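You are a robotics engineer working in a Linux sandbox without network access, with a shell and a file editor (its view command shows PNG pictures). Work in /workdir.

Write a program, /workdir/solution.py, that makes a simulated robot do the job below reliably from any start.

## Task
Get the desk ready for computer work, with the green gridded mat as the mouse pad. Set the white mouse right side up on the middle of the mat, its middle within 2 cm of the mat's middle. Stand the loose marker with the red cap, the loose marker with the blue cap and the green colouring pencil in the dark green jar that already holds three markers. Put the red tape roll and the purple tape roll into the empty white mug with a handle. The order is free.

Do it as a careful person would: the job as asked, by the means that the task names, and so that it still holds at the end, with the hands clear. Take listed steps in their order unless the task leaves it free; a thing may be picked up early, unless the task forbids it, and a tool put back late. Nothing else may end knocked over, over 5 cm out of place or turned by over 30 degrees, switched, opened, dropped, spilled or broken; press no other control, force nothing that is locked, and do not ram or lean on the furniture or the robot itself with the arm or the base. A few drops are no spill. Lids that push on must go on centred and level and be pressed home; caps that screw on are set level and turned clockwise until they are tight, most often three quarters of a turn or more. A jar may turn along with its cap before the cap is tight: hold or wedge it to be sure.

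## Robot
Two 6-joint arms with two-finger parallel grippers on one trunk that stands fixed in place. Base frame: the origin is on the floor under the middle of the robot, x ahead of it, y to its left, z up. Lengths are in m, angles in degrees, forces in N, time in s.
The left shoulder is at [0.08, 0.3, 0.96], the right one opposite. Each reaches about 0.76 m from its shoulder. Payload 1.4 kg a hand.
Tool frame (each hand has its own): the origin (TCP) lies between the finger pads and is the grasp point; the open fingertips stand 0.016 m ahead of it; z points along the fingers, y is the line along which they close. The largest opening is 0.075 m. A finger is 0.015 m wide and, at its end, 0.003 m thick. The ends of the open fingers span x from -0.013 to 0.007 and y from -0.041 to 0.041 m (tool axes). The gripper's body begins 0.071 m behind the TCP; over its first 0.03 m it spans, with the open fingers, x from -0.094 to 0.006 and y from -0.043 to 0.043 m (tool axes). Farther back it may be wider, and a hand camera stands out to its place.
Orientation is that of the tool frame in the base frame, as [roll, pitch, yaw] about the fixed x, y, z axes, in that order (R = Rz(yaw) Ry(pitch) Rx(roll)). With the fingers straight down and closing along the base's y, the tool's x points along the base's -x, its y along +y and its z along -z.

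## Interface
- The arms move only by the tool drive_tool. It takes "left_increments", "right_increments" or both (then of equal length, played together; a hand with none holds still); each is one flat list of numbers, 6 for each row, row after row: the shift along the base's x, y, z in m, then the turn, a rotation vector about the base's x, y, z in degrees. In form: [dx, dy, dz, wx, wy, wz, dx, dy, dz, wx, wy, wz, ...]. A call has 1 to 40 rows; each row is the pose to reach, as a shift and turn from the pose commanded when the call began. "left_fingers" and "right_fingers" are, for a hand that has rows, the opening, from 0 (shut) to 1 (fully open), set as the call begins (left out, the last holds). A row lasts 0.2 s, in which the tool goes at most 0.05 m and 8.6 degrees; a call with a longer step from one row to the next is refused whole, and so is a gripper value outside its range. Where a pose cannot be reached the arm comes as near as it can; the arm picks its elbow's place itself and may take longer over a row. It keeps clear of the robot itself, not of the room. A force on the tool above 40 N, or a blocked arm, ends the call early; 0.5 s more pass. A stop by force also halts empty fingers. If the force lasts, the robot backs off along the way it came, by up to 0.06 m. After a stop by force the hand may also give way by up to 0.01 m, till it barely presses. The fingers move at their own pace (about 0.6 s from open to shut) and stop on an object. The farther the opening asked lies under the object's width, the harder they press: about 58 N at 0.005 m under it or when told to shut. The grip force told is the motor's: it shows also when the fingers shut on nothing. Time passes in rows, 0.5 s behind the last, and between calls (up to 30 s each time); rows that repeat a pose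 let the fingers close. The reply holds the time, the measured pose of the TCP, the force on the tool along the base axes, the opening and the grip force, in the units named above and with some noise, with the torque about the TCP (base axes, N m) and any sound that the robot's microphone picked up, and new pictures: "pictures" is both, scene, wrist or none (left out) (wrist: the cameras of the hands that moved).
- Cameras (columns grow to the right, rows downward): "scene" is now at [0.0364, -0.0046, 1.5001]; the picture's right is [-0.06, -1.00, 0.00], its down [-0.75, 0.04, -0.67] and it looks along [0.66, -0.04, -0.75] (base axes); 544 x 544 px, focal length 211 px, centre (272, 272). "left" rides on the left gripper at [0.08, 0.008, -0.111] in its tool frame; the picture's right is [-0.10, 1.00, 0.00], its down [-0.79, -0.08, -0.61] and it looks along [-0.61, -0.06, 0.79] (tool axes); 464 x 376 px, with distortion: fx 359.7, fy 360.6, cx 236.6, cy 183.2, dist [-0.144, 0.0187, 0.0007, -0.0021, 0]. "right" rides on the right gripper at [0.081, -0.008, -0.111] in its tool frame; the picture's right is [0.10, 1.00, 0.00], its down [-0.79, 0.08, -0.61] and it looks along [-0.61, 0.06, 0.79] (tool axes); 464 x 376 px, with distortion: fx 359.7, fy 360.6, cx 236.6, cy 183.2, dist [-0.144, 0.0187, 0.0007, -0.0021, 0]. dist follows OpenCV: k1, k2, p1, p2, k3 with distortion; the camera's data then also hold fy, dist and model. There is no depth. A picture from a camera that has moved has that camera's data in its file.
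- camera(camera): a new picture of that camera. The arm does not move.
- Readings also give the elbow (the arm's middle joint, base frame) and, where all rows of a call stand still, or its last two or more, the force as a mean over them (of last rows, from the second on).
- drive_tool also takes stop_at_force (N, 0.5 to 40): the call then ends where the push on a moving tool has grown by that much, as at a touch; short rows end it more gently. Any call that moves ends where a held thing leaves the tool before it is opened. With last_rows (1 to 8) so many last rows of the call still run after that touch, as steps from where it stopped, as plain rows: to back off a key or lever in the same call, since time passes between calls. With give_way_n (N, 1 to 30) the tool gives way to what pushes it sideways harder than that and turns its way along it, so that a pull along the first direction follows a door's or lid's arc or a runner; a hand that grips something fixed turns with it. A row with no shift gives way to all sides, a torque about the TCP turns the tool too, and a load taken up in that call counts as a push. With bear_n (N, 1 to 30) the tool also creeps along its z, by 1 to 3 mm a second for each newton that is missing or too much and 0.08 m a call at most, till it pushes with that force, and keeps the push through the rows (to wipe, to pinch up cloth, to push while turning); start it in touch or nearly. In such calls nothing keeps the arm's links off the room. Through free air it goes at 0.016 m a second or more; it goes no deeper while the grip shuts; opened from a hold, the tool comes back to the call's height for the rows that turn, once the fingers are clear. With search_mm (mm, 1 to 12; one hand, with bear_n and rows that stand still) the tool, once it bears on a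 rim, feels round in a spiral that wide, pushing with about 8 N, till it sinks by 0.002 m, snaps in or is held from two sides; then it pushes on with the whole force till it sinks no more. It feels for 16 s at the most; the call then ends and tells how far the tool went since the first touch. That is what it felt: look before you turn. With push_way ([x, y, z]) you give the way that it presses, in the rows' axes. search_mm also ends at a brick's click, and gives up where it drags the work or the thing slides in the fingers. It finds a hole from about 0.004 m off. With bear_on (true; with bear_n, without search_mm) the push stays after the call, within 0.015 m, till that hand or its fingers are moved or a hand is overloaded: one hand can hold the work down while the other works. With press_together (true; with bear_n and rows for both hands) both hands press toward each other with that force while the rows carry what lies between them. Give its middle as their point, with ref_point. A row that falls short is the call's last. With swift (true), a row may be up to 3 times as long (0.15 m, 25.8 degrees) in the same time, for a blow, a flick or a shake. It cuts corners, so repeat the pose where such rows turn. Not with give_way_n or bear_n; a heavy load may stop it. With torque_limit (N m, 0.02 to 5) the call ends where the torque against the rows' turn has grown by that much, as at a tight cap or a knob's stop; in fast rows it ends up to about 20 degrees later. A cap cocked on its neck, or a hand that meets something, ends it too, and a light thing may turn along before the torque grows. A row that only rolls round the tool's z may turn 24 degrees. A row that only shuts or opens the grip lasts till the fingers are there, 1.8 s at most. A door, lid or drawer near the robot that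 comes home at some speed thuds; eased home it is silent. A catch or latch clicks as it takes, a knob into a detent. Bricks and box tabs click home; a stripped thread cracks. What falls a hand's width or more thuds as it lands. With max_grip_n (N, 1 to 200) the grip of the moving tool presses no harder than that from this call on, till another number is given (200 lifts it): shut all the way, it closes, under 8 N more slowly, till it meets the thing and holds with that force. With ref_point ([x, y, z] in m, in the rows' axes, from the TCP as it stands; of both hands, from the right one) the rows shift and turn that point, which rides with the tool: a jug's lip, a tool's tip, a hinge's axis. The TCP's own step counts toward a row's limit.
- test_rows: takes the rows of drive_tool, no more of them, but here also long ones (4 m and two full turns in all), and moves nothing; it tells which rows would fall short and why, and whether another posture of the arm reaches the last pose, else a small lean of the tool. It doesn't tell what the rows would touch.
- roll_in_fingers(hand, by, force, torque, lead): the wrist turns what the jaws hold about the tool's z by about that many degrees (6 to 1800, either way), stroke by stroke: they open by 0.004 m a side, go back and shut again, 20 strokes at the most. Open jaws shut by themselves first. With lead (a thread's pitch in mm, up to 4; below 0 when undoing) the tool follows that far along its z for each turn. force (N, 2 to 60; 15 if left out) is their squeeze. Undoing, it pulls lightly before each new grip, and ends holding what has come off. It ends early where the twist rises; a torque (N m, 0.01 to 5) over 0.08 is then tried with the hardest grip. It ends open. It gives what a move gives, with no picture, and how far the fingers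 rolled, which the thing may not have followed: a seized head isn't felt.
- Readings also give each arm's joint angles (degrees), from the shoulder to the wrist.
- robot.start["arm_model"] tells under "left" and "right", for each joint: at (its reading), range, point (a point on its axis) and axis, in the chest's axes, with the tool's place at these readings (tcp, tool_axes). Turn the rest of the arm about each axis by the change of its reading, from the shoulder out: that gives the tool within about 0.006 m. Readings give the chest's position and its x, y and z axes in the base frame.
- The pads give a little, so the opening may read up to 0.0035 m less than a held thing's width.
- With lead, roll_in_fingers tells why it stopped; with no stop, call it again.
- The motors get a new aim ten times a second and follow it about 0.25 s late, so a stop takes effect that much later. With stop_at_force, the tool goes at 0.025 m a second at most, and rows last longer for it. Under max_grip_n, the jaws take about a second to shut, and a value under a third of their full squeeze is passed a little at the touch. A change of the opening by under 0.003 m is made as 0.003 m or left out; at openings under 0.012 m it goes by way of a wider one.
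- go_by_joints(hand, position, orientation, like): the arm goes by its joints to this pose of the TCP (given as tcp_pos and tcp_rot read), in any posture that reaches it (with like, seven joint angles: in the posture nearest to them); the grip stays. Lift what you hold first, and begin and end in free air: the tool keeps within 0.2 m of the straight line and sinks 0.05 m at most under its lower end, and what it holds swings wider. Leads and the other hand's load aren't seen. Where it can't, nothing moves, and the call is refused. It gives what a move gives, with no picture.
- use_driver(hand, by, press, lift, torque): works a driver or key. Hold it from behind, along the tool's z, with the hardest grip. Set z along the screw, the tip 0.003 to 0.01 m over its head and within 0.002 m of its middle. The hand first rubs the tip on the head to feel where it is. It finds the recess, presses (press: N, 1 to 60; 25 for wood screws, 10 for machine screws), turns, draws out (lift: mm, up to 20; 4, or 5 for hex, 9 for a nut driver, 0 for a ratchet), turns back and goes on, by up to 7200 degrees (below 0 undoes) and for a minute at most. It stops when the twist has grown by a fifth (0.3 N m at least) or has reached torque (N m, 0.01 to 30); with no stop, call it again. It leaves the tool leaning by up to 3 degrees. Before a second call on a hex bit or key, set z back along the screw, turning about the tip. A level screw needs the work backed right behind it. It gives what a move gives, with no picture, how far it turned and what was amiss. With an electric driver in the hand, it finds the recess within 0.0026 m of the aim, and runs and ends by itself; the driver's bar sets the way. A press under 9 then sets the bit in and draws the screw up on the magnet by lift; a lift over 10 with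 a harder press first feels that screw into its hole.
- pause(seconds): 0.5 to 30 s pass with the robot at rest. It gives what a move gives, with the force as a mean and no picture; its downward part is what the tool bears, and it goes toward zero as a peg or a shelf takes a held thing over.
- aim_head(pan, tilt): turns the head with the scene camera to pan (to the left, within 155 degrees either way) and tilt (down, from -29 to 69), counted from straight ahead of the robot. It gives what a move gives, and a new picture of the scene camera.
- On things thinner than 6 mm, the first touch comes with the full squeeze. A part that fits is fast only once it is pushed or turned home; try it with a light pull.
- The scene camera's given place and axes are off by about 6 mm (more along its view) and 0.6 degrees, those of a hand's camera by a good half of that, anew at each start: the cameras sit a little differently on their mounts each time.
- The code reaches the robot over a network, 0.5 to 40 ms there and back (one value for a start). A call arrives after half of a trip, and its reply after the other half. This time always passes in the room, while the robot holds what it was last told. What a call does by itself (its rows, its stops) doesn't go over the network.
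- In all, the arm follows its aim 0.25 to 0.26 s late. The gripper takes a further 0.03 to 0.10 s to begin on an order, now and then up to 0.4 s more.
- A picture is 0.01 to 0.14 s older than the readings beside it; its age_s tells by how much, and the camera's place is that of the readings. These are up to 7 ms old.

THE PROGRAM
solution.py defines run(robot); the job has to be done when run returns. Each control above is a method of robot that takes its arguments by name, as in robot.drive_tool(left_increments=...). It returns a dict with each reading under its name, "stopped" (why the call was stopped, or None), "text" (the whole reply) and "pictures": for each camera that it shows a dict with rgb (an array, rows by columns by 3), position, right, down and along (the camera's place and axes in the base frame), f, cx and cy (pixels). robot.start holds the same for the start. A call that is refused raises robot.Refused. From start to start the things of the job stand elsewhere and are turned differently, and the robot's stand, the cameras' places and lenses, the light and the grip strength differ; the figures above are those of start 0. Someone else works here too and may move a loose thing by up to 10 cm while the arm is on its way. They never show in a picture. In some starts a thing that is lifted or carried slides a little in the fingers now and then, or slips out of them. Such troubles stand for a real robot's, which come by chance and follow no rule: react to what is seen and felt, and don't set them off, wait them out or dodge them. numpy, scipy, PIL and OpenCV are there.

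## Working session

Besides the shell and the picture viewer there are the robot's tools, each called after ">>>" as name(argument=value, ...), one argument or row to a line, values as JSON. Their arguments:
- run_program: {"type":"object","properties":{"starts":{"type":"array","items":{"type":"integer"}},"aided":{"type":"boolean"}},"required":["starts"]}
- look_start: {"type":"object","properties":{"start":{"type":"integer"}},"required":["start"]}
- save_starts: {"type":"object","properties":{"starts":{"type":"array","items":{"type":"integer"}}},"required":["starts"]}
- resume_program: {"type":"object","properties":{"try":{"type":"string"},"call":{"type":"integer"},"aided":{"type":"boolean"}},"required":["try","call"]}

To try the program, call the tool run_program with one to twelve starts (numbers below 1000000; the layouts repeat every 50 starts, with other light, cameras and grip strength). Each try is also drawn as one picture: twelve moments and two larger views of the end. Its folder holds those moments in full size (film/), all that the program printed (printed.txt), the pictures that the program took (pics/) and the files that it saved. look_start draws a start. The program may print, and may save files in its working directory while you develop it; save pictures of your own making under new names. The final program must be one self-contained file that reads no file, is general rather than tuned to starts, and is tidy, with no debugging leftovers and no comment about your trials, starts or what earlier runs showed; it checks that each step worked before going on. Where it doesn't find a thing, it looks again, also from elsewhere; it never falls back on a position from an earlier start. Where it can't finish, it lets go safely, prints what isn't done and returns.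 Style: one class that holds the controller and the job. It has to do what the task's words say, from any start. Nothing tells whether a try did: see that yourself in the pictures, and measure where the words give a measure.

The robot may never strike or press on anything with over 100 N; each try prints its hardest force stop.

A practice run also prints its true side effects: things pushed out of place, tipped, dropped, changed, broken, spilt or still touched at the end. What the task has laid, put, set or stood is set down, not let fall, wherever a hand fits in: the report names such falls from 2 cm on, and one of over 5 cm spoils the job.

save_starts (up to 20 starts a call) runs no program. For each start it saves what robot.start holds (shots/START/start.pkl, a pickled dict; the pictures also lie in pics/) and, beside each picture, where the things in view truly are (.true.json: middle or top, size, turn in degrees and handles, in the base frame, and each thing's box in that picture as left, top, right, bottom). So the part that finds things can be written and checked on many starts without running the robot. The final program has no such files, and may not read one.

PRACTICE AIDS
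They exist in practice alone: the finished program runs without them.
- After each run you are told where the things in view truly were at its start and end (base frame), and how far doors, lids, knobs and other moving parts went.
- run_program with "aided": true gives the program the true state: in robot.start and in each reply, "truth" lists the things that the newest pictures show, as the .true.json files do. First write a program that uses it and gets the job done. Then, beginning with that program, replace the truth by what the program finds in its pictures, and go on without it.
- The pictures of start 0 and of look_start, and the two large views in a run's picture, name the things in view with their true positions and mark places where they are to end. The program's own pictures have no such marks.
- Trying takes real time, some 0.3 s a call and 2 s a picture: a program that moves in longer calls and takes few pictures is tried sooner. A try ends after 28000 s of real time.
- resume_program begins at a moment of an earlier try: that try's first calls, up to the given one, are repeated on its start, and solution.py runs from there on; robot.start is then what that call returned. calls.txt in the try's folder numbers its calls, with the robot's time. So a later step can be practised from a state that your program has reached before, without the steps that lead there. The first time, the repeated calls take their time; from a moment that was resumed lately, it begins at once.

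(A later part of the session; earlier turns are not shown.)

```bash
cd /workdir && cat src/e_finding.py src/d_grasps.py
```

```text
# ---------------------------------------------------------------- finding things

def desk_tone(views, mat, free):
    """Logarithm of the desk's colour round the mat, which serves as a camera's grey card."""
    local = combinations(np.arange(-0.17, 0.17, 0.004), np.arange(-0.14, 0.14, 0.004))
    beyond = (np.abs(local) - MAT_HALF).max(1)
    ring = at_height(mat, DESK) + at_height(local[(beyond > 0.008) & (beyond < 0.035)], 0.0) @ about("z", mat[2]).T
    pixels = np.concatenate([sample(np.dstack([view.rgb, free]), project(view, ring)) for view in views])
    return np.log(np.median(pixels[pixels[:, 3] > 0.99, :3], 0) + 6)


def painted(view, tone, free):
    """The view with a map for each colour that matters; free marks the pixels to go by."""
    logs = np.log(blur(view.rgb, 0.6) + 6)
    r, g, b = np.moveaxis(logs - tone + [0.16, 0.0, -0.09], -1, 0)
    warm, cool, light = r - g, b - g, (r + g + b) / 3
    glinting_red = ramp(warm + cool, 0.17, 0.25) * ramp(warm, 0.15, 0.21) * ramp(cool, 0.14, 0.08) * ramp(light, 0.0, 0.15)
    colours = dict(
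        red=np.maximum(ramp(warm, 0.3, 0.55) * ramp(cool, -0.4, -0.25) * ramp(cool, 0.3, 0.18) * ramp(r, -1.6, -1.1),
                       glinting_red),
        blue=ramp(cool - warm, 0.25, 0.55) * ramp(warm, 0.05, -0.1) * ramp(cool, 0.05, 0.25),
        purple=ramp(cool, 0.06, 0.2) * ramp(warm, -0.05, 0.06),
        green=ramp(cool - 0.24 * warm, -0.18, -0.42) * ramp(warm, 0.15, 0.0),
        olive=ramp(cool, -0.18, -0.35) * ramp(warm, 0.25, 0.1) * ramp(warm, -0.65, -0.45) * ramp(light, -0.1, -0.4),
        white=ramp(np.abs(warm), 0.18, 0.08) * ramp(np.abs(cool), 0.24, 0.14) * ramp(light, -0.7, -0.2),
        dark=ramp(light, -0.8, -1.2),
        wood=ramp(np.abs(warm - 0.17), 0.13, 0.07) * ramp(np.abs(cool + 0.1), 0.15, 0.09) * ramp(light, -0.7, -0.4))
    return changed(view, logs=np.dstack([logs, free]).astype(np.float32),
                   colours={name: colour * free for name, colour in colours.items()})


def covered(view, points, grow=2):
    """Pixels within the outline of these points."""
    mask = np.zeros(view.rgb.shape[:2], np.uint8)
    cv2.fillConvexPoly(mask, cv2.convexHull(np.clip(project(view, points), -2000, 2000).round().astype(np.int32)), 1)
    return cv2.dilate(mask, np.ones((2 * grow + 1, 2 * grow + 1))) > 0


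def robot_mask(view, arms, postures):
    """Pixels of the head camera that the robot leaves free."""
    plate, pixels = OWN_BODY[0], combinations(*map(np.arange, view.rgb.shape[:2]))[:, ::-1]
    free = distance_to(plate, on_plane(view, pixels, plate.top)) > 0.001
    rays = unit(sight(view, pixels) @ view.axes.T)
    for arm, q in zip(arms, postures):
        for ball in whole_arm(arm, q, arm.opening, arm.load):
            away = ball[:3] - view.place
            free &= rays @ away < np.sqrt(max(away @ away - ball[3] ** 2, 0.0))
    return free.reshape(view.rgb.shape[:2]).astype(np.float32)


def can(thing, low, high, radius=None):
    """Points on two level circles round a thing, at these heights above the desk."""
    ring = (radius or thing.shape.radius) * level(np.arange(24) * np.pi / 12)
    return np.concatenate([at_height(thing.place, DESK + height) + ring for height in (low, high)])


def without(view, mask):
    """The painted view with some pixels left out."""
    return changed(view, logs=view.logs * np.dstack([np.ones(mask.shape)] * 3 + [~mask]).astype(np.float32),
                   colours={name: colour * ~mask for name, colour in view.colours.items()})


def edges_of(shape, eye):
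    """Edges of a shape seen from places in its own axes.

    Gives points and outward directions for each place, and for each point its part
    (0 or 1, for the two colours) and whether the background lies beyond it.
    """
    ring = level(np.arange(24) * np.pi / 12)
    if shape.kind == "pen":
        side = unit(np.cross([1.0, 0.0, 0.0], eye))[:, None]
        x, way, part = np.r_[shape.sides, shape.ends].T
        end = (np.arange(len(x)) >= len(shape.sides))[:, None]
        outward = np.where(end, np.outer(way, [1, 0, 0]), side * way[:, None])
        return np.outer(x, [1, 0, 0]) + outward * ~end, outward, part, np.ones(len(x))
    if shape.kind == "mouse":
        look = unit(eye / shape.dome)[:, None]
        across = unit(np.cross(look, [0.1, 0.0, 0.0]))
        outward = ring[:, :1] * across + ring[:, 1:2] * np.cross(look, across)
        return outward * shape.dome, outward / shape.dome, np.zeros(24, int), np.ones(24)
    top = np.sign(eye[:, None, 2:]) * shape.height / 2 * UP
    behind = (eye @ ring.T < shape.radius)[..., None]
    flank = level(heading(eye)[:, None] + np.outer(np.arccos(np.minimum(shape.radius / length(eye[:, :2]), 1)), [1, -1]))
    flank = np.repeat(flank, len(shape.stations), 1)
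    points = np.concatenate([shape.radius * ring + np.where(behind, top, -top), shape.inner * ring + top,
                             shape.radius * flank + np.outer(np.tile(shape.stations, 2), UP)], 1)
    outward = np.concatenate([ring + 0 * top, -ring + 0 * top, flank], 1)
    part = np.r_[np.zeros(24, int), np.ones(24, int), np.zeros(flank.shape[1], int)]
    return points, outward, part, 1 - part


def match(view, thing, places, axes, reach):
    """For each pose of a thing and each of its parts: the evidence for its edges, and the share of them in sight."""
    eye = apply(axes.transpose(0, 2, 1), view.place - places)
    points, outward, part, backed = edges_of(thing.shape, eye)
    rays = points - eye[:, None]
    outward = unit(outward - unit(rays) * (outward * unit(rays)).sum(-1, keepdims=True))
    pixel = length(rays)[..., None] / view.focus[0]
    inner, outer = (project(view, places[:, None] + (points + outward * way) @ axes.transpose(0, 2, 1))
                    for way in (-np.minimum(np.maximum(reach, pixel), thing.shape.thin), np.maximum(reach, 1.5 * pixel)))
    within, beyond = sample(view.logs, inner), sample(view.logs, outer)
    seen = np.minimum(within[..., 3], beyond[..., 3]) > 0.99
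    edge = np.sqrt(np.minimum(length((within - beyond)[..., :3]), 1.5))
    brighter = (within - beyond)[..., :3].sum(-1) > 0
    parts = []
    for k, colour in enumerate(thing.colours):
        mine = part == k
        if colour in view.colours:
            inside, outside = (sample(view.colours[colour], pixels[:, mine]) for pixels in (inner, outer))
        else:
            inside, outside = 2.0 * brighter[:, mine] if colour == "brighter" else 1.0, 0.0
        gain = inside * (edge[:, mine] + 0.4 * backed[mine]) - 0.5 * outside * backed[mine]
        parts.append([(gain * seen[:, mine]).mean(1), seen[:, mine].mean(1)])
    return np.transpose(parts, (1, 2, 0))


def overall(scores):
    """One score from those of a thing's parts."""
    return np.exp(np.log(np.maximum(scores, 0.02)).mean(-1))


def best_pose(view, thing, starts, moves, in_sight, pull=0.0):
    """The thing at the pose that best explains the picture, with a score for which a share has to be in sight.

    The search begins at starts (shifts and turns from its present pose) and goes on
    along the given moves, in ever smaller steps; pull favours poses near the present one.
    """
    random = np.random.default_rng(0)
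    trials = starts
    for size in 0.6 ** np.arange(7):
        places, axes = thing.place + trials[:, :3], turn(trials[:, 3:]) @ thing.axes
        parts = [match(view, thing, places[k:k + 4000], axes[k:k + 4000], 0.003 * size) for k in range(0, len(trials), 4000)]
        evidence, seen = np.concatenate(parts, 1)
        score = overall(evidence + UNSEEN * (1 - seen))
        order = np.argsort(pull * length(trials * [1, 1, 2, 0.05, 0.05, 0.05]) - score)[:max(3, int(40 * size))]
        trials = np.r_[trials[order], trials[random.choice(order, 500)] + size * random.normal(size=(500, len(moves))) @ moves]
    k = order[0]
    return changed(thing, place=places[k], axes=axes[k], score=overall(evidence[k] / np.maximum(seen[k], in_sight)))


def sliding(shape):
    """Steps in which a thing may lie differently on the desk."""
    moves = np.diag([0.003, 0.003, 0, 0, 0, 0.003 / max(1.5 * shape.half[0], 1e-9)])
    return moves[[0, 1, 5] if shape.half[0] else [0, 1]]


def search_desk(view, thing, desk):
    """The thing at its likeliest place on the desk."""
    shape, cell = thing.shape, 0.004
    ticks = [np.arange(-half, half, cell) for half in desk.half + shape.overhang]
    ground = at_height(desk.place + at_height(combinations(*ticks), 0.0) @ desk.axes.T, DESK + shape.height / 2)
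    colour = sample(view.colours[thing.colours[0]], project(view, ground)).reshape(len(ticks[0]), -1)
    size = 0.5 * shape.radius / cell
    likely = (blur(colour, size) - 0.7 * blur(colour, 3 * size + 1)).ravel()
    yaws = {"pen": np.radians(np.arange(0, 360 if shape.anchor else 180, 4)),
            "mouse": np.radians(np.arange(0, 180, 15))}.get(shape.kind, np.zeros(1))
    cells, yaw = combinations(np.argsort(-likely)[:shape.tries], yaws).T
    starts = np.c_[ground[cells.astype(int)] - shape.anchor * level(yaw), np.outer(yaw, UP)]
    return best_pose(view, changed(thing, place=np.zeros(3), axes=np.eye(3)), starts, sliding(shape), 0.9)


def search_near(view, thing, moves, spread):
    """The thing at its likeliest pose within some steps of the present one."""
    starts = np.random.default_rng(0).uniform(-1, 1, (4000, len(moves))) * spread @ moves
    return best_pose(view, thing, np.r_[starts, starts[:500] / 3], moves, 0.3, 3.0)


def convincing(found):
    """Whether a find scores high enough and is not the one that a closer look has refuted."""
    return found.score > found.shape.sure and (found.missed_at is None or length(found.place - found.missed_at) > 0.015)


def has_moved(view, thing, found):
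    """Whether a find near a thing's known place explains the picture clearly better than that place does."""
    return (0.008 < length(found.place - thing.place) < 1.5 * FARTHEST_SHIFT
            and found.score > search_near(view, thing, sliding(thing.shape) / 3, 2).score + 0.12)


def colour_within(view, thing):
    """Area of a thing's colour in the mouth of the mug or above the jar, the jar's own green left out."""
    vessel = thing.vessel
    if vessel.shape is MUG:
        region = can(vessel, MUG.height, MUG.height, MUG.inner)
    else:
        region = can(vessel, JAR.height + 0.01, 2 * thing.shape.half[0] + 0.018, JAR.radius + 0.009)
    if thing.shape is PENCIL:
        view = without(view, covered(view, can(vessel, 0.0, JAR.height, JAR.radius + 0.004), 1))
    pixel = length(region.mean(0) - view.place) / view.focus[0]
    return (view.colours[thing.colours[0]][covered(view, region, 0)] > 0.7).sum() * pixel ** 2


def is_in(thing, view):
    return view is not None and colour_within(view, thing) > 0.5e-4


def handle_yaw(view, mug):
    """Heading of the mug's handle."""
    yaws = np.radians(np.arange(0, 360, 5))
    out, up = np.array([[0.052, 0.062, 0.071, 0.072, 0.071, 0.062, 0.052], [0.026, 0.028, 0.04, 0.052, 0.064, 0.076, 0.078]])
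    points = at_height(mug.place, DESK) + level(yaws)[:, None] * out[:, None] + np.outer(up, UP)
    white = np.where(covered(view, can(mug, 0.0, MUG.height), 0), 0.6, view.colours["white"])
    return yaws[np.argmax(ndimage.gaussian_filter1d(sample(white, project(view, points)).mean(1), 1.0, mode="wrap"))]


def find_desk(view, mat, bearing):
    """The free part of the desk, and blocks for the wall and for what stands to either side."""
    cell = 0.004
    ahead, aside = np.arange(-0.4, 0.45, cell), np.arange(-0.55, 0.55, cell)
    local = at_height(combinations(ahead, aside), 0.0).reshape(len(ahead), len(aside), 3)

    def plan(colour, yaw):
        return sample(view.colours[colour], project(view, at_height(mat, DESK) + local @ about("z", yaw).T))

    def steps(yaw):
        slope = ndimage.gaussian_filter1d(plan("wood", yaw)[:, np.abs(aside) < 0.32].mean(1), 1.0, order=1)
        return slope * (ahead < -0.03), -slope * (ahead > 0.06)

    yaw = max(bearing + np.radians(np.arange(-45, 45, 0.5)), key=lambda yaw: sum(step.max() for step in steps(yaw)))
    front, back = (ahead[np.argmax(step)] for step in steps(yaw))
    rows = (ahead > front) & (ahead < back)
    logs = sample(view.logs, project(view, at_height(mat, DESK) + local[rows] @ about("z", yaw).T))[..., :3]
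    seam = np.percentile(length(ndimage.gaussian_filter1d(logs, 0.8, axis=1, order=1)), 30, axis=0)
    wood = np.where(aside < -0.15, np.percentile(plan("wood", yaw)[rows], 80, axis=0), 1)
    unbroken = np.roll(np.minimum.accumulate(wood[::-1])[::-1], -3)
    right = aside[np.argmax(ndimage.uniform_filter1d(seam, 3) * unbroken * ramp(aside, -0.55, -0.15) ** 0.5 * (aside < -0.15))]

    def box(near, far, low, high, height):
        middle = at_height(mat, 0.0) + about("z", yaw) @ [(near + far) / 2, (low + high) / 2, 0]
        return block(middle, yaw, ((far - near) / 2, (high - low) / 2), height)

    def corner(colour, deep, wide, beyond):
        """Near right corner of the best patch of a colour that lies more than so far left of the mat."""
        picture = plan(colour, yaw)
        n, m = int(deep / cell), int(wide / cell)
        kernel = np.zeros((n + 4, m + 2), np.float32)
        kernel[4:, 2:], kernel[4:, :2], kernel[:4, 2:] = 1 / (n * m), -0.2 / n, -0.08 / m
        fit = cv2.filter2D(picture, -1, kernel, anchor=(2, 4), borderType=cv2.BORDER_CONSTANT)
        fit *= np.outer((ahead > front) & (ahead < back - 0.8 * deep), (aside > beyond) & (aside < 0.42))
        i, j = np.unravel_index(np.argmax(fit), fit.shape)
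        return (ahead[i] - cell / 2, aside[j] - cell / 2) if fit[i, j] > 0.4 else None

    furniture = [box(back + 0.02, back + 0.5, -1.0, 1.0, 1.0), box(front - 0.05, back, right - 0.5, right - 0.045, 0.17)]
    stand = corner("dark", 0.17, 0.009, 0.1)
    keyboard = corner("white", 0.11, 0.09, stand[1] - 0.04 if stand else 0.1)
    if keyboard:
        furniture.append(box(keyboard[0], keyboard[0] + 0.125, keyboard[1], keyboard[1] + 0.4, 0.016))
    if stand:
        furniture.append(box(stand[0] - 0.014, back, stand[1] - 0.007, stand[1] + 0.3, 0.155))
    left = min([found[1] for found in (keyboard, stand) if found] + [0.35])
    return box(front + 0.008, back, right, left, 0.0), furniture


# ---------------------------------------------------------------- things and how to hold them

def pen_shape(long, radius, anchor, sides, ends):
    """A pen along x. Its edges are sought at sides (x, y, part) and ends (x, way, part)."""
    half = long / 2 - radius
    return Record(kind="pen", half=np.array([half, 0.0]), radius=radius, height=2 * radius, thin=0.8 * radius,
                  sides=np.array(sides), ends=np.array(ends), anchor=anchor, overhang=0.05, tries=200,
                  sure=0.75 if anchor else 0.6, pinched=2 * radius + np.array([-0.004, 0.004]), released=2 * radius + 0.007,
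                  balls=np.array([[x, 0, 0, radius] for x in np.linspace(-half, half, 9)]))


def round_shape(kind, radius, inner, height, sure):
    return Record(kind=kind, half=np.zeros(2), radius=radius, inner=inner, height=height, thin=0.004, anchor=0.0,
                  stations=np.linspace(-0.4, 0.4, int(height / 0.012)) * height, overhang=0.0, tries=4000,
                  sure=sure, pinched=radius - inner + np.array([-0.005, 0.007]), released=radius - inner + 0.0105,
                  balls=np.c_[(radius - height / 2) * level(np.arange(8) * np.pi / 4), np.full(8, height / 2)])


MARKER = pen_shape(0.14, 0.0062, 0.048,
                   [[x, y, 0] for x in np.r_[-0.064, np.linspace(0.03, 0.064, 6)] for y in (0.0063, -0.0063)]
                   + [[x, y, 1] for x in np.linspace(-0.054, 0.02, 9) for y in (0.0056, -0.0056)],
                   [[0.07, 1, 0], [0.07, 1, 0], [0.025, -1, 0], [-0.069, -1, 0]])
PENCIL = pen_shape(0.158, 0.0035, 0.0, [[x, y, y > 0] for x in np.linspace(-0.068, 0.068, 18) for y in (0.0035, -0.0035)],
                   [[0.073 * way, way, part] for way in (1, -1) for part in (0, 1)])
ROLL = round_shape("roll", 0.023, 0.0145, 0.015, 0.7)
MUG = round_shape("mug", 0.04, 0.036, 0.095, 0.68)
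JAR = round_shape("jar", 0.0345, 0.0325, 0.1, 0.63)
CANDLE = round_shape("candle", 0.04, 0.04, 0.087, 0.43)
MOUSE = Record(kind="mouse", half=np.array([0.0185, 0.0]), radius=0.029, height=0.033, thin=0.01, anchor=0.0,
               dome=np.array([0.049, 0.0295, 0.0165]), overhang=0.0, tries=1500, sure=0.85, pinched=(0.053, 0.066),
               balls=np.array([[x, y, 0, 0.0165] for x, y in ((0.031, 0), (-0.031, 0), (0, 0.0125), (0, -0.0125))]))
VESSEL_FLOOR = DESK + 0.005
# How far someone else may move a thing.
FARTHEST_SHIFT = 0.1
# What an edge that is out of sight scores; one that is plainly there scores about 1.
UNSEEN = 0.2


def make_thing(name, shape, colours, vessel=None):
    """Something to be found on the desk; place is None while it is not known to lie there."""
    return Record(name=name, shape=shape, colours=colours, vessel=vessel, place=None, axes=None,
                  missed_at=None, missed_with=[], brought=False, done=False, failures=0, relays=0)


def solids_of(thing):
    """The body of a thing on the desk, and then what stands out of it."""
    shape, yaw = thing.shape, heading(thing.axes[:, 0])
    solids = [block(thing.place, yaw, shape.half, shape.height + 0.001, shape.radius)]
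    if shape is MUG:
        solids.append(block(thing.place + 0.055 * level(yaw), yaw, (0.016, 0.0), 0.085, 0.007))
    if shape is JAR:
        solids.append(post(thing.place, 0.028, 0.15))
    return solids


def load_of(shape, place, axes):
    """Spheres that cover a thing with this pose."""
    return np.c_[place + shape.balls[:, :3] @ axes.T, shape.balls[:, 3]]


def biting(points, axes, tip_height):
    """Tool places that put the fingers' middle line through points, their lowest corner at a height."""
    rise = axes[:, 2]
    corner = np.abs(rise[:, 0]) * 0.006
    back = (tip_height + corner - points[:, 2]) / (rise @ FINGER_WAY)
    return points - apply(axes, FINGER_TIP - back[:, None] * FINGER_WAY)


def pen_grasps(shape, near_end):
    """Grasps across a pen, with its longer part toward the tool's x."""
    insets = (0.013, 0.023) if near_end else (0.05, 0.07, 0.03, 0.016, 0.095, 0.12)
    end, inset, lean, side = combinations((0, np.pi), insets, np.radians(np.arange(-25, 26, 5)),
                                          np.radians(np.arange(-12, 13, 3))).T
    axes = tool_axes(end, 0.0, side) @ about("y", lean)
    points = level(end) * (shape.half[0] + shape.radius - inset)[:, None]
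    opening = 2 * shape.radius + 0.013
    cost = (side * 0.033 / shape.radius) ** 2 * 4 + ((lean - 0.12) / 0.35) ** 2 + 20 * np.abs(inset - insets[0])
    tips = -shape.radius + np.abs(np.sin(side)) * opening / 4
    return biting(points, axes, tips), axes, cost, opening


def roll_grasps(shape, _):
    """Grasps on the wall of a roll, one finger in its hole."""
    azimuth, lean, wall = combinations(np.radians(np.arange(0, 360, 10)), np.radians(np.arange(0, 56, 5)), (1, -1)).T
    axes = tool_axes(azimuth, lean)
    points = axes[:, :, 1] * (0.0165 * wall)[:, None] + shape.height / 2 * UP
    return biting(points, axes, 0.003 - shape.height / 2), axes, ((lean - 0.33) / 0.3) ** 2, 0.028


def mouse_grasps(shape, _):
    """Grasps across the middle of the mouse; where room is short, askew and with one finger close to it."""
    end, skew, lean, side, offset = combinations((0, np.pi), np.radians([-20, -10, 0, 10, 20]), np.radians(np.arange(-10, 51, 7.5)),
                                                 np.radians([-10, -5, 0, 5, 10]), (-1, -0.5, 0, 0.5, 1)).T
    axes = tool_axes(end + skew, 0.0, side) @ about("y", -lean)
    spare = FULL_OPENING / 2 - length(axes[:, :, 1] * shape.dome) - 0.002
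    points = axes[:, :, 1] * (offset * spare)[:, None] - 0.006 * UP
    tips = 0.002 - shape.height / 2 + np.abs(np.sin(side)) * FULL_OPENING / 2
    cost = ((lean - 0.25) / 0.4) ** 2 + (side / 0.09) ** 2 + (skew / 0.2) ** 2 + 2 * offset ** 2
    return biting(points, axes, tips), axes, cost, FULL_OPENING


def approach(places, axes):
    """Strokes that come to these tool poses from behind and, at last, from above."""
    above = places + 0.025 * UP
    return np.stack([above + 0.035 * unit(UP - 2 * axes[:, :, 2]), above, places], 1)


def grasps_of(arm, thing, solids, near_end=True):
    """The grasps that an arm can make on a thing, easiest first; poses are in the thing's own axes."""
    family = {"pen": pen_grasps, "roll": roll_grasps, "mouse": mouse_grasps}[thing.shape.kind]
    places, axes, cost, opening = family(thing.shape, near_end)
    strokes = approach(thing.place + places @ thing.axes.T, thing.axes @ axes)
    q, cramp = stroke_costs(arm, strokes, thing.axes @ axes, solids, opening, NO_LOAD)
    cost = cost + cramp + likeness(thing.axes @ axes, thing.missed_with)
    return [Record(arm=arm, place=places[k], axes=axes[k], opening=opening, hover=q[k, 0], cost=cost[k])
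            for k in np.argsort(cost) if np.isfinite(cost[k])]


def hold_of(shape, grasp):
    """Pose of a thing in the tool frame once it is held by this grasp."""
    place = -grasp.place @ grasp.axes
    place[1] = np.copysign((shape.radius + shape.inner) / 2, place[1]) if shape.kind == "roll" else 0.0
    return Record(shape=shape, place=place, axes=grasp.axes.T, opening=grasp.opening)


def cheapest(strokes, extra=0.0):
    """The best of many strokes, or None."""
    cost = strokes.cost + extra
    if not np.isfinite(cost).any():
        return None
    k = np.argmin(cost)
    return Record(joints=strokes.joints[k], places=strokes.places[k], axes=strokes.axes[k], cost=strokes.cost[k])


def apart(axes, others):
    """Roughly the angle between orientations."""
    return np.linalg.norm(axes - others, axis=(-2, -1)) / np.sqrt(2)


def likeness(axes, failed):
    """A cost for orientations that are like those that have failed."""
    return sum(8 * ramp(apart(axes, other), 0.5, 0.0) for other in failed)


def lay_strokes(arm, hold, spots, yaws, cost, solids):
    """Ways to lay the held thing down on these spots, each turned by the yaw that goes with it."""
    axes = about("z", yaws) @ hold.axes.T
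    places = approach(spots + hold.shape.height / 2 * UP - axes @ hold.place, axes)
    q, cramp = stroke_costs(arm, places, axes, solids, hold.opening, load_of(hold.shape, hold.place, hold.axes))
    return Record(joints=q, places=places, axes=axes, cost=cost + cramp)


@cache
def mug_entries(place, axis):
    """The ways in which a hand fits into the mug with a roll that has this place and axis in the tool frame.

    Gives the hand's orientations, the TCP's place from the middle of the rim as the
    lowest point enters, how much deeper it can go, and the roll's depth then.
    """
    across = unit(np.cross(axis, [0.0, 1.0, 0.0]))
    rim = ROLL.radius * level(np.arange(16) * np.pi / 8)[:, :2] @ [across, np.cross(axis, across)]
    faces = [place + rim + way * ROLL.height / 2 * np.array(axis) for way in (1, -1)]
    points = np.concatenate(faces + [finger_points(0.017, np.arange(0.016, -0.051, -0.003))])
    axes = tool_axes(0.0, *combinations(np.radians(np.arange(0, 51, 5)), np.radians(np.arange(-25, 26, 5))).T)
    turned = points @ axes.transpose(0, 2, 1)
    flat, lowest = turned[..., :2], turned[..., 2].min(1)
    depth, middle, fitting = np.zeros(len(axes)), np.zeros((len(axes), 2)), np.arange(len(axes))
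    for trial in np.arange(0.03, 0.075, 0.002):
        inside = (turned[fitting, :, 2] < (lowest[fitting] + trial)[:, None])[..., None]
        centre = (np.where(inside, flat[fitting], 1).min(1) + np.where(inside, flat[fitting], -1).max(1)) / 2
        for share in 0.09 / np.arange(2, 14):
            away = np.where(inside, flat[fitting] - centre[:, None], 0)
            centre += share * away[np.arange(len(away)), np.argmax(length(away), 1)]
        fits = length(away).max(1) < MUG.inner - 0.002
        fitting = fitting[fits]
        depth[fitting], middle[fitting] = trial, centre[fits]
    sunk = depth + lowest - (axes @ place)[:, 2]
    return [column[depth > 0] for column in (axes, -at_height(middle, lowest), depth, sunk)]


def mug_strokes(arm, hold, mug, floor, solids):
    """Ways to reach down into the mug with a held roll, the nearer to the floor the better."""
    axes, entry, depth, sunk = mug_entries(tuple(hold.place.round(4)), tuple(hold.axes[:, 2].round(2)))
    k, swing = combinations(np.arange(len(depth)), np.arange(-90, 91, 15)).T
    turned = about("z", heading(mug.place - arm.base) + np.radians(swing))
    entry = at_height(mug.place, DESK + MUG.height) + apply(turned, entry[k])
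    places = np.stack([entry + 0.018 * UP, entry - depth[k, None] * UP], 1)
    q, cramp = stroke_costs(arm, places, turned @ axes[k], solids, 0.017, NO_LOAD)
    fall = DESK + MUG.height - sunk[k] - ROLL.height / 2 - floor
    return Record(joints=q, places=places, axes=turned @ axes[k], cost=cramp + (fall / 0.017) ** 3)


def pen_ends(hold):
    """The tip of a held pen that goes down, and the way to it, in the tool frame."""
    way = hold.axes[:, 0] * np.sign(hold.axes[0, 0])
    return hold.place + way * (hold.shape.half[0] + hold.shape.radius), way


def jar_strokes(arm, hold, jar, solids):
    """Ways to bring a held pen over the jar's rim from the side and to lower it inside the wall."""
    foot, way = pen_ends(hold)
    swing, slant = combinations(np.radians(np.arange(-45, 46, 7.5)), np.radians([0, 3, 6])).T
    azimuth = heading(jar.place - arm.base) + swing
    axes = tool_axes(azimuth, np.arctan2(way[0], way[2]) + slant)
    out, slope = -level(azimuth), -axes @ way
    entry = at_height(jar.place, DESK + JAR.height + 0.016) + out * (JAR.inner - hold.shape.radius - 0.007)
    feet = np.stack([entry + 0.03 * out, entry, entry - slope * (entry[:, 2:] - VESSEL_FLOOR + 0.003)], 1)
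    places = feet - (axes @ foot)[:, None]
    q, cramp = stroke_costs(arm, places, axes, solids, 2 * hold.shape.radius + 0.006, NO_LOAD)
    return Record(joints=q, places=places, axes=axes, cost=cramp + (swing / 0.6) ** 2 + (slant / 0.1) ** 2)


def finger_mask(arm, opening):
    """Pixels of a hand camera that the arm's own fingers leave free."""
    view = changed(arm.lens, place=arm.eye + arm.error[12:15], axes=turn(arm.error[15:18]) @ arm.eye_axes)
    points = finger_points(opening, FINGER_PROFILE[:, 0])
    free = np.ones(view.rgb.shape[:2], np.uint8)
    for side in (1, -1):
        cv2.fillConvexPoly(free, cv2.convexHull(project(view, points[points[:, 1] * side > 0]).astype(np.int32)), 0)
    return cv2.erode(free, np.ones((9, 9))).astype(np.float32)


def viewpoint(arm, points, wanted, solids, blockers=(), distance=0.25):
    """Joints from which the hand camera sees the points, looking as nearly along the wanted way as it can."""
    random = np.random.default_rng(0)
    middle = points.mean(0)
    swing, lean, side, roll, far, up, across = random.uniform(
        [-0.7, -0.3, -0.6, -1.9, 0.75, -0.5, -0.15], [0.7, 1.3, 0.6, 1.9, 1.7, -0.3, 0.15], (8000, 7)).T
    axes = tool_axes(heading(middle - arm.base) + swing, lean, side, roll)
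    look = apply(axes, unit(np.c_[up, across, np.ones(len(up))]))
    q = joints_for(arm, middle - look * (far * distance)[:, None] - axes @ arm.eye, axes)
    cost = 6 * length(look - unit(wanted)) + 3 * np.abs(np.log(far)) + 0.2 * np.abs(roll)
    order = np.argsort(np.where(joint_room(arm, q) > 0.08, cost, np.inf))[:min(1500, (joint_room(arm, q) > 0.08).sum())]
    q, cost = q[order], cost[order]
    eyes, eye_axes = eye_pose(arm, q)
    pixels = project(changed(arm.lens, place=eyes[:, None], axes=eye_axes), points)
    seen = sample(cv2.erode(finger_mask(arm, FULL_OPENING), np.ones((21, 21)), borderValue=0), pixels) > 0.5
    for blocker in blockers:
        rays = points + np.linspace(0.1, 0.8, 8)[:, None, None, None] * (eyes[:, None] - points)
        seen &= distance_to(blocker, rays).min(0) > -0.012
    gap = clearance(arm, q, list(solids) + list(blockers), FULL_OPENING, NO_LOAD)
    cost = np.where(gap > 0.02, cost + 15 * (1 - seen.mean(1)), np.inf)
    return q[np.argmin(cost)] if np.isfinite(cost).any() else None


def whole_arm(arm, q, opening, load):
    """Spheres (x, y, z, radius) that cover an arm from its shoulder to its load."""
    balls = np.column_stack(arm_spheres(arm, q, opening, load))
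    upper = np.linspace(np.r_[arm.base, 0.034], balls[4] * [1, 1, 1, 0.7], 6, endpoint=False)
    keep = (balls[:, 3] > 0.015) | (balls[:, 3] == 0) | (np.arange(len(balls)) >= len(balls) - len(load))
    return np.r_[upper, balls[keep]]


def outline_of(arm, postures, opening, load):
    """The arm in these postures, as something for the other arm to keep away from."""
    return Record(spheres=np.concatenate([whole_arm(arm, q, opening, load) for q in postures]) + [0, 0, 0, 0.02])
```

```bash
cd /workdir && cat src/o_job_looking.py
```

```text
    # ---- looking

    def overview(self, pan=0.0, lower=0.0):
        """The desk as the head sees it: just above the picture's lower edge, where it is largest."""
        view = self.head_view(self.bearing + pan, self.tilt + lower)
        free = robot_mask(view, self.arms, [self.joints(arm) for arm in self.arms])
        return painted(view, desk_tone([view], self.mat, free), free)

    def close_view(self, arm):
        return painted(self.hand_view(arm), arm.tone, finger_mask(arm, self.width(arm)))

    def look_at(self, points, way, distance):
        """A close view of some points, from the nearer arm that gets there."""
        for arm in sorted(self.arms, key=lambda arm: length(points.mean(0) - arm.base)):
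            q = viewpoint(arm, points, way, self.solids(), distance=distance)
            if q is not None:
                self.park(self.other(arm))
                self.move(arm, q, opening=FULL_OPENING)
                return self.close_view(arm)
        return self.overview()

    def follow_mat(self, view):
        """Note the mat's new place if it has been moved, and tell whether it has."""
        found = find_mat(view)
        mat = self.mat if found is None else fit_mat([view], found, 0.01)[0]
        moved = length((mat - self.mat)[:2]) + 0.1 * abs(np.sin(mat[2] - self.mat[2])) > 0.006
        self.mat = mat if moved else self.mat
        return moved

    def search(self, view, thing):
        """The likeliest pose of a thing on the desk, the tall things that could be mistaken for it aside."""
        for tall in self.standing:
            if tall is not thing and tall.place is not None:
                view = without(view, covered(view, can(tall, 0.0, tall.shape.height + 0.04 * (tall is self.jar)), 1))
        found = search_desk(view, thing, self.desk)
        return changed(found, axes=about("z", handle_yaw(view, found))) if thing is self.mug else found

    def survey(self, things):
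        """Look over the desk for these things and the tall ones, with the arms out of the way."""
        self.attempt(self.park_both)
        view = self.overview()
        self.follow_mat(view)
        if self.desk is None:
            self.desk, self.furniture = find_desk(view, self.mat, self.bearing)
        for thing in self.standing:
            found = self.search(view, thing)
            if convincing(found) and (thing.place is None or has_moved(view, thing, found)):
                thing.place, thing.axes = found.place, found.axes
        for thing in things:
            found = self.search(view, thing)
            thing.place, thing.axes = (found.place, found.axes) if convincing(found) else (None, None)

    def further_views(self):
        """The desk from other turns of the head, and then part by part from the hands."""
        yield from (self.overview(pan, 0.2) for pan in (0.5, -0.5))
        corners = combinations((-0.06, 0.06), (-0.06, 0.06), (0.0,))
        for aside, ahead in ((0.7, -0.45), (0.7, 0.6), (0.0, 0.6), (0.0, -0.45), (-0.7, -0.45), (-0.7, 0.6)):
            middle = np.r_[self.desk.half * [ahead, aside], DESK]
            yield self.look_at(self.desk.place + (middle + corners) @ self.desk.axes.T, -UP, 0.3)

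    def seek(self, thing):
        """Look for a thing from more and more places."""
        best = changed(thing, score=0.0)
        for view in self.further_views():
            best = max(best, self.search(view, thing), key=lambda found: found.score)
            if best.score > thing.shape.sure:
                break
        if best.score < 0.7 * thing.shape.sure:
            raise RuntimeError(f"the {thing.name} is nowhere to be seen")
        thing.place, thing.axes = best.place, best.axes

    def measure(self, view, thing):
        """Correct the pose of a thing from a close view."""
        on_mat = (np.abs((thing.place - at_height(self.mat, 0.0)) @ about("z", self.mat[2]))[:2] < MAT_HALF).all()
        thing.place = at_height(thing.place, (MAT_TOP if on_mat else DESK) + thing.shape.height / 2)
        found = search_near(view, thing, sliding(thing.shape), 6 if thing.shape.half[0] else 18)
        if found.score < 0.6 * thing.shape.sure:
            thing.missed_at, thing.place = thing.place, None
            raise RuntimeError(f"the {thing.name} is not where it was seen")
        thing.place, thing.axes, thing.missed_at = found.place, found.axes, None

    def measure_hold(self, view, arm, thing):
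        """Correct how a thing lies in the fingers; returns the view without it."""
        tool, axes = self.pose(arm)
        held = changed(thing, place=tool + axes @ arm.hold.place, axes=axes @ arm.hold.axes)
        swivel = 0.04 * axes[:, 1]
        moves = np.array([np.r_[0.002 * axes[:, 0], 0, 0, 0], np.r_[0.001 * axes[:, 2], 0, 0, 0],
                          np.r_[np.cross(swivel, held.place - tool - axes @ FINGER_TIP), swivel]])
        found = search_near(view, held, moves, 8)
        if found.score > 0.4:
            held = found
            self.carry(arm, changed(arm.hold, place=(held.place - tool) @ axes, axes=axes.T @ held.axes))
        balls = load_of(thing.shape, held.place, held.axes)
        corners = balls[:, None, :3] + balls[:, None, 3:] * combinations(*[(-1, 1)] * 3)
        return without(view, covered(view, corners.reshape(-1, 3)))

    def inspect(self, vessel, swing=0.0):
        """Make sure of a vessel from close by, looking this far to the left; returns the view."""
        if vessel.place is None:
            self.seek(vessel)
        way = level(self.bearing + swing) * (0.35 if vessel is self.mug else 0.8 + 2 * abs(swing)) - UP
        view = self.look_at(can(vessel, 0.03, vessel.shape.height + 0.02)[::4], way, 0.28)
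        self.measure(view, vessel)
        return view

    def shows_in_vessel(self, thing):
        return any(is_in(thing, self.inspect(thing.vessel, swing)) for swing in (0.0, 0.6, -0.6))
```

```bash
cd /workdir && cat src/p_job_handling.py
```

```text
    # ---- planning

    def deliveries(self, arm, thing, hold):
        """The strokes that bring a held thing to where it belongs."""
        if thing.vessel is self.mug:
            floor = VESSEL_FLOOR + ROLL.height * sum(other.done for other in self.loose if other.vessel is self.mug)
            return mug_strokes(arm, hold, self.mug, floor, self.solids(thing, self.mug))
        if thing.vessel is self.jar:
            return jar_strokes(arm, hold, self.jar, self.solids(thing, self.jar) + solids_of(self.jar)[:1])
        ahead = self.desk.axes[:, 0] * np.copysign(1, self.desk.axes[:, 0] @ thing.axes[:, 0])
        swings = np.radians(np.arange(-40, 41, 10))
        return lay_strokes(arm, hold, at_height(self.mat, MAT_TOP), heading(ahead) + swings, (swings / 0.3) ** 2,
                           self.solids(thing))

    def direct_grasp(self, arm, thing):
        """The best grasp after which the same hand can deliver the thing, or None."""
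        options, tried = [], set()
        for grasp in grasps_of(arm, thing, self.solids(thing)):
            hold = hold_of(thing.shape, grasp)
            style = tuple(np.round(np.r_[hold.place[:2] / 0.01, hold.axes[0, 2] / 0.05]))
            if style not in tried:
                tried.add(style)
                stroke = cheapest(self.deliveries(arm, thing, hold))
                options += [changed(grasp, cost=grasp.cost + stroke.cost, relay=None)] if stroke else []
            if len(options) > 7 or len(tried) > 23:
                break
        return min(options, key=lambda grasp: grasp.cost, default=None)

    def mat_strokes(self, arm, thing, hold, taker):
        """Ways to lay a held thing anywhere on the mat, and how awkward each leaves it for the taker."""
        x, y, yaws = combinations(np.linspace(-0.08, 0.08, 5), np.linspace(-0.06, 0.06, 5), np.arange(24) * np.pi / 12).T
        spots = at_height(self.mat, MAT_TOP) + at_height(np.c_[x, y], 0.0) @ about("z", self.mat[2]).T
        far = np.array([length((spots - each.base)[:, :2]) for each in (arm, taker)])
        askew = np.sin(yaws - heading(spots - taker.base)) * thing.shape.half[0]
        awkward = 30 * (ramp(far.max(0), 0.4, 1.4) + ramp(far.min(0), 0.3, -0.2)) + (askew / 0.03) ** 2 + 5 * np.hypot(x, y)
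        return lay_strokes(arm, hold, spots, yaws, 0.0, self.solids(thing)), awkward

    def relay_stroke(self, arm, thing, hold, taker):
        """The best way to lay a held thing on the mat from where the taker can deliver it, or None."""
        strokes, awkward = self.mat_strokes(arm, thing, hold, taker)
        options = []
        for _ in range(4):
            stroke = cheapest(strokes, awkward)
            if stroke is None or any(option.cost < stroke.cost + 7 for option in options):
                break
            onward = self.direct_grasp(taker, changed(thing, place=stroke.places[-1] + stroke.axes @ hold.place,
                                                      axes=stroke.axes @ hold.axes))
            options += [changed(stroke, cost=stroke.cost + onward.cost)] if onward else []
            unlike = length(strokes.places[:, -1] - stroke.places[-1]) + 0.1 * apart(strokes.axes, stroke.axes)
            awkward = awkward + 15 * ramp(unlike, 0.08, 0.0)
        return min(options, key=lambda stroke: stroke.cost, default=None)

    def relay_grasp(self, arm, thing, taker):
        """The best grasp to lay a thing on the mat for the taker, or None."""
        for grasp in grasps_of(arm, thing, self.solids(thing), near_end=False)[:24:8]:
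            stroke = self.relay_stroke(arm, thing, hold_of(thing.shape, grasp), taker)
            if stroke:
                return changed(grasp, cost=grasp.cost + stroke.cost + 3, relay=taker)
        return None

    def plan(self, thing):
        """The best grasp on a thing; its relay is the arm that takes over on the mat, if one has to."""
        options = [grasp for grasp in (self.direct_grasp(arm, thing) for arm in self.arms) if grasp]
        if thing.relays < 2 + thing.failures and not any(grasp.cost < 7 for grasp in options):
            options += filter(None, (self.relay_grasp(arm, thing, taker) for arm in self.arms for taker in self.arms))
        if not options:
            raise RuntimeError(f"there is no way to take hold of the {thing.name}")
        return min(options, key=lambda grasp: grasp.cost)

    # ---- handling

    def carry(self, arm, hold):
        arm.hold, arm.load = hold, load_of(hold.shape, hold.place, hold.axes) if hold else NO_LOAD

    def holds(self, arm):
        """Whether the fingers, shut on a thing, still have something between them."""
        return arm.hold is not None and self.width(arm) > 0.002

    def holds_well(self, arm):
        """Whether the fingers are as far apart as what they should hold."""
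        return self.holds(arm) and arm.hold.shape.pinched[0] < self.width(arm) < arm.hold.shape.pinched[1]

    def check_hold(self, arm, thing):
        if not self.holds_well(arm):
            raise RuntimeError(f"the {thing.name} is not properly in the hand")

    def release(self, arm, opening):
        self.grip(arm, opening)
        self.carry(arm, None)

    def reach_for(self, thing):
        """Hold a hand over a thing and see exactly how it lies; returns the grasp."""
        for _ in range(4):
            grasp = self.plan(thing)
            self.park(self.other(grasp.arm))
            self.move(grasp.arm, grasp.hover, opening=grasp.opening)
            before = changed(thing)
            self.measure(self.close_view(grasp.arm), thing)
            if length(thing.place - before.place + (thing.axes - before.axes) @ grasp.place) < 0.007:
                return grasp
        raise RuntimeError(f"the {thing.name} does not lie still")

    def pick(self, thing, grasp):
        arm, axes = grasp.arm, thing.axes @ grasp.axes
        hover, above, place = approach((thing.place + thing.axes @ grasp.place)[None], axes[None])[0]
        try:
            self.slide(arm, above, axes)
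            self.settle(arm, self.slide(arm, place + 0.015 * UP, axes, step=0.01))
            self.slide(arm, place - 0.0015 * min(thing.failures, 2) * UP, axes, step=0.008)
            hold = hold_of(thing.shape, grasp)
            self.carry(arm, hold)
            self.grip(arm, 0.0)
            tool, turned = self.pose(arm)
            hold.place[[0, 2]] = ((thing.place - tool) @ turned)[[0, 2]]
            self.carry(arm, hold)
            if self.holds_well(arm):
                thing.place, thing.missed_with, thing.brought = None, [], False
            else:
                thing.missed_with.append(axes)
                self.release(arm, grasp.opening)
        finally:
            self.slide(arm, above, axes, step=0.01)
            self.slide(arm, hover, axes)
        self.check_hold(arm, thing)

    def lay(self, arm, thing, stroke):
        """Set the held thing down on the mat and let go."""
        if stroke is None:
            raise RuntimeError(f"there is no room for the {thing.name} on the mat")
        hover, above, place = stroke.places
        self.move(arm, stroke.joints[0])
        if not self.holds(arm):
            raise RuntimeError(f"the {thing.name} has slipped out of the hand")
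        try:
            self.settle(arm, self.slide(arm, above, stroke.axes))
            self.lower(arm, place - 0.002 * UP, stroke.axes)
            thing.place, thing.axes = place + stroke.axes @ arm.hold.place, stroke.axes @ arm.hold.axes
            self.release(arm, arm.hold.opening)
        finally:
            self.slide(arm, above, stroke.axes, step=0.012)
            self.slide(arm, hover, stroke.axes)

    def watch(self, arm, stroke):
        """Bring the other hand to where its camera sees the jar and the held pen from the side, if it can."""
        watcher = self.other(arm)
        foot, way = pen_ends(arm.hold)
        pen = stroke.places[0] + (foot - np.outer([0.0, 0.06, 0.11], way)) @ stroke.axes.T
        side = stroke.axes[:, 1] * np.sign(stroke.axes[:, 1] @ (pen[0] - watcher.base))
        q = viewpoint(watcher, np.r_[pen, can(self.jar, 0.05, JAR.height)[::6]], side - 0.5 * UP,
                      self.solids() + [self.outline(arm)], [outline_of(arm, stroke.joints, arm.opening, NO_LOAD)], 0.28)
        watcher.watching = (q is not None and unit(pen[1] - eye_pose(watcher, q)[0]) @ side > 0.8
                            and self.attempt(self.move, watcher, q, opening=FULL_OPENING))
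        if not watcher.watching:
            self.park(watcher)

    def view_of_vessel(self, arm, thing):
        """A close view of the vessel before which the hand stands, without that hand's fingers; None if none is to be had."""
        if thing.vessel is self.mug:
            return self.close_view(arm)
        if not self.other(arm).watching:
            return None
        view, (tool, axes) = self.close_view(self.other(arm)), self.pose(arm)
        return without(view, covered(view, tool + finger_points(arm.opening, FINGER_PROFILE[:, 0]) @ axes.T))

    def line_up(self, arm, thing, blocked):
        """Bring the held thing before its vessel and measure both; returns a stroke unlike the blocked ones."""
        stroke = None
        for _ in range(4):
            strokes = self.deliveries(arm, thing, arm.hold)
            extra = likeness(strokes.axes, blocked) + (15 * apart(strokes.axes, stroke.axes) if stroke else 0)
            last, stroke = stroke, cheapest(strokes, extra)
            if stroke is None:
                raise RuntimeError(f"the {thing.name} cannot be brought into the {thing.vessel.name}")
            if last and length(stroke.places - last.places).max() < 0.012 and apart(stroke.axes, last.axes) < 0.1:
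                self.settle(arm, self.slide(arm, stroke.places[0], stroke.axes, step=0.01))
                return stroke
            if thing.vessel is self.jar:
                self.watch(arm, stroke)
            self.move(arm, stroke.joints[0])
            self.settle(arm, stroke.joints[0])
            view = self.view_of_vessel(arm, thing)
            self.check_hold(arm, thing)
            if view is None:
                return stroke
            self.measure(self.measure_hold(view, arm, thing), thing.vessel)
        raise RuntimeError(f"the {thing.name} does not stay before the {thing.vessel.name}")

    def put_in(self, arm, thing):
        """Lower the held thing into its vessel and let go; where it sticks, try from another side."""
        thing.brought, blocked = True, []
        while arm.hold and len(blocked) < 3:
            stroke = self.line_up(arm, thing, blocked)
            way_out = list(stroke.places[-2::-1])
            try:
                self.slide(arm, stroke.places[-2], stroke.axes, step=0.008)
                if self.lower(arm, stroke.places[-1], stroke.axes) < 0.023 + 0.006 * len(blocked):
                    self.release(arm, thing.shape.released)
                    if thing.vessel is self.jar:
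                        way_out = [stroke.places[-1] + 0.04 * unit(at_height(-stroke.axes[:, 2], 0.5))]
            finally:
                for place in way_out:
                    self.slide(arm, place, stroke.axes, step=0.012)
            blocked.append(stroke.axes)
        if arm.hold:
            raise RuntimeError(f"the {thing.name} does not go into the {thing.vessel.name}")

    def put_away(self, thing):
        """Bring one thing to its place, or to the mat for another grasp."""
        if thing.vessel and thing.vessel.place is None:
            self.inspect(thing.vessel)
        if thing.place is None:
            thing.done = thing.brought and self.shows_in_vessel(thing)
            if thing.done:
                return
            self.seek(thing)
        grasp = self.reach_for(thing)
        arm = grasp.arm
        self.pick(thing, grasp)
        if grasp.relay:
            thing.relays += 1
            self.lay(arm, thing, self.relay_stroke(arm, thing, arm.hold, grasp.relay))
        elif thing.vessel:
            self.put_in(arm, thing)
            if not (is_in(thing, self.view_of_vessel(arm, thing)) or self.shows_in_vessel(thing)):
                raise RuntimeError(f"the {thing.name} is not to be seen in the {thing.vessel.name}")
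            thing.done = True
        else:
            self.lay(arm, thing, cheapest(self.deliveries(arm, thing, arm.hold)))
            self.measure(self.close_view(arm), thing)
            if length((thing.place - self.mat)[:2]) > 0.008:
                raise RuntimeError("the mouse is off the middle of the mat")
            thing.done = True

    def lay_aside(self, arm, thing):
        self.park(self.other(arm))
        self.lay(arm, thing, cheapest(*self.mat_strokes(arm, thing, arm.hold, arm)))

    def lay_below(self, arm):
        """Set the held thing down straight under the hand."""
        place, axes = self.pose(arm)
        bottom = place[2] + (arm.load[:, :3] @ axes[2] - arm.load[:, 3]).min()
        self.lower(arm, place - (bottom - DESK) * UP, axes)
        self.release(arm, arm.hold.opening)
        self.slide(arm, place, axes)

    def recover(self, thing):
        """Empty the hands after a step has failed."""
        for arm in self.arms:
            for _ in range(3):
                if self.holds(arm) and not self.attempt(self.lay_aside, arm, thing):
                    self.survey([])
            if self.holds(arm):
                self.lay_below(arm)
            elif arm.hold:
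                self.release(arm, arm.hold.opening)

    # ---- the whole job

    def attempt(self, step, *arguments, **options):
        """Run a step and tell whether it worked."""
        try:
            step(*arguments, **options)
            return True
        except (RuntimeError, ValueError, self.robot.Refused) as error:
            print(f"Trouble: {error}.")
            return False

    def pending(self):
        return [thing for thing in self.loose if not thing.done and thing.failures < 6]

    def check_result(self):
        """Take up again whatever is not in its place after all."""
        self.survey(self.loose)
        for thing in self.loose:
            if thing.done and thing.place is not None:
                thing.done = thing is self.mouse and length((thing.place - self.mat)[:2]) < 0.014
                thing.failures += not thing.done

    def tidy(self):
        self.calibrate()
        for vessel in (self.jar, self.mug):
            self.attempt(self.inspect, vessel)
        while self.pending():
            thing = min(self.pending(), key=lambda thing: thing.failures // 3)
            self.survey(self.pending())
            if not self.attempt(self.put_away, thing):
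                thing.failures += 1
                self.recover(thing)
            if not self.pending():
                self.check_result()

    def work(self):
        self.attempt(self.tidy)
        self.attempt(self.park_both)
        left = [thing.name for thing in self.loose if not thing.done]
        print("Not done: " + ", ".join(left) + "." if left else "The desk is ready.")


def run(robot):
    DeskJob(robot).work()
```

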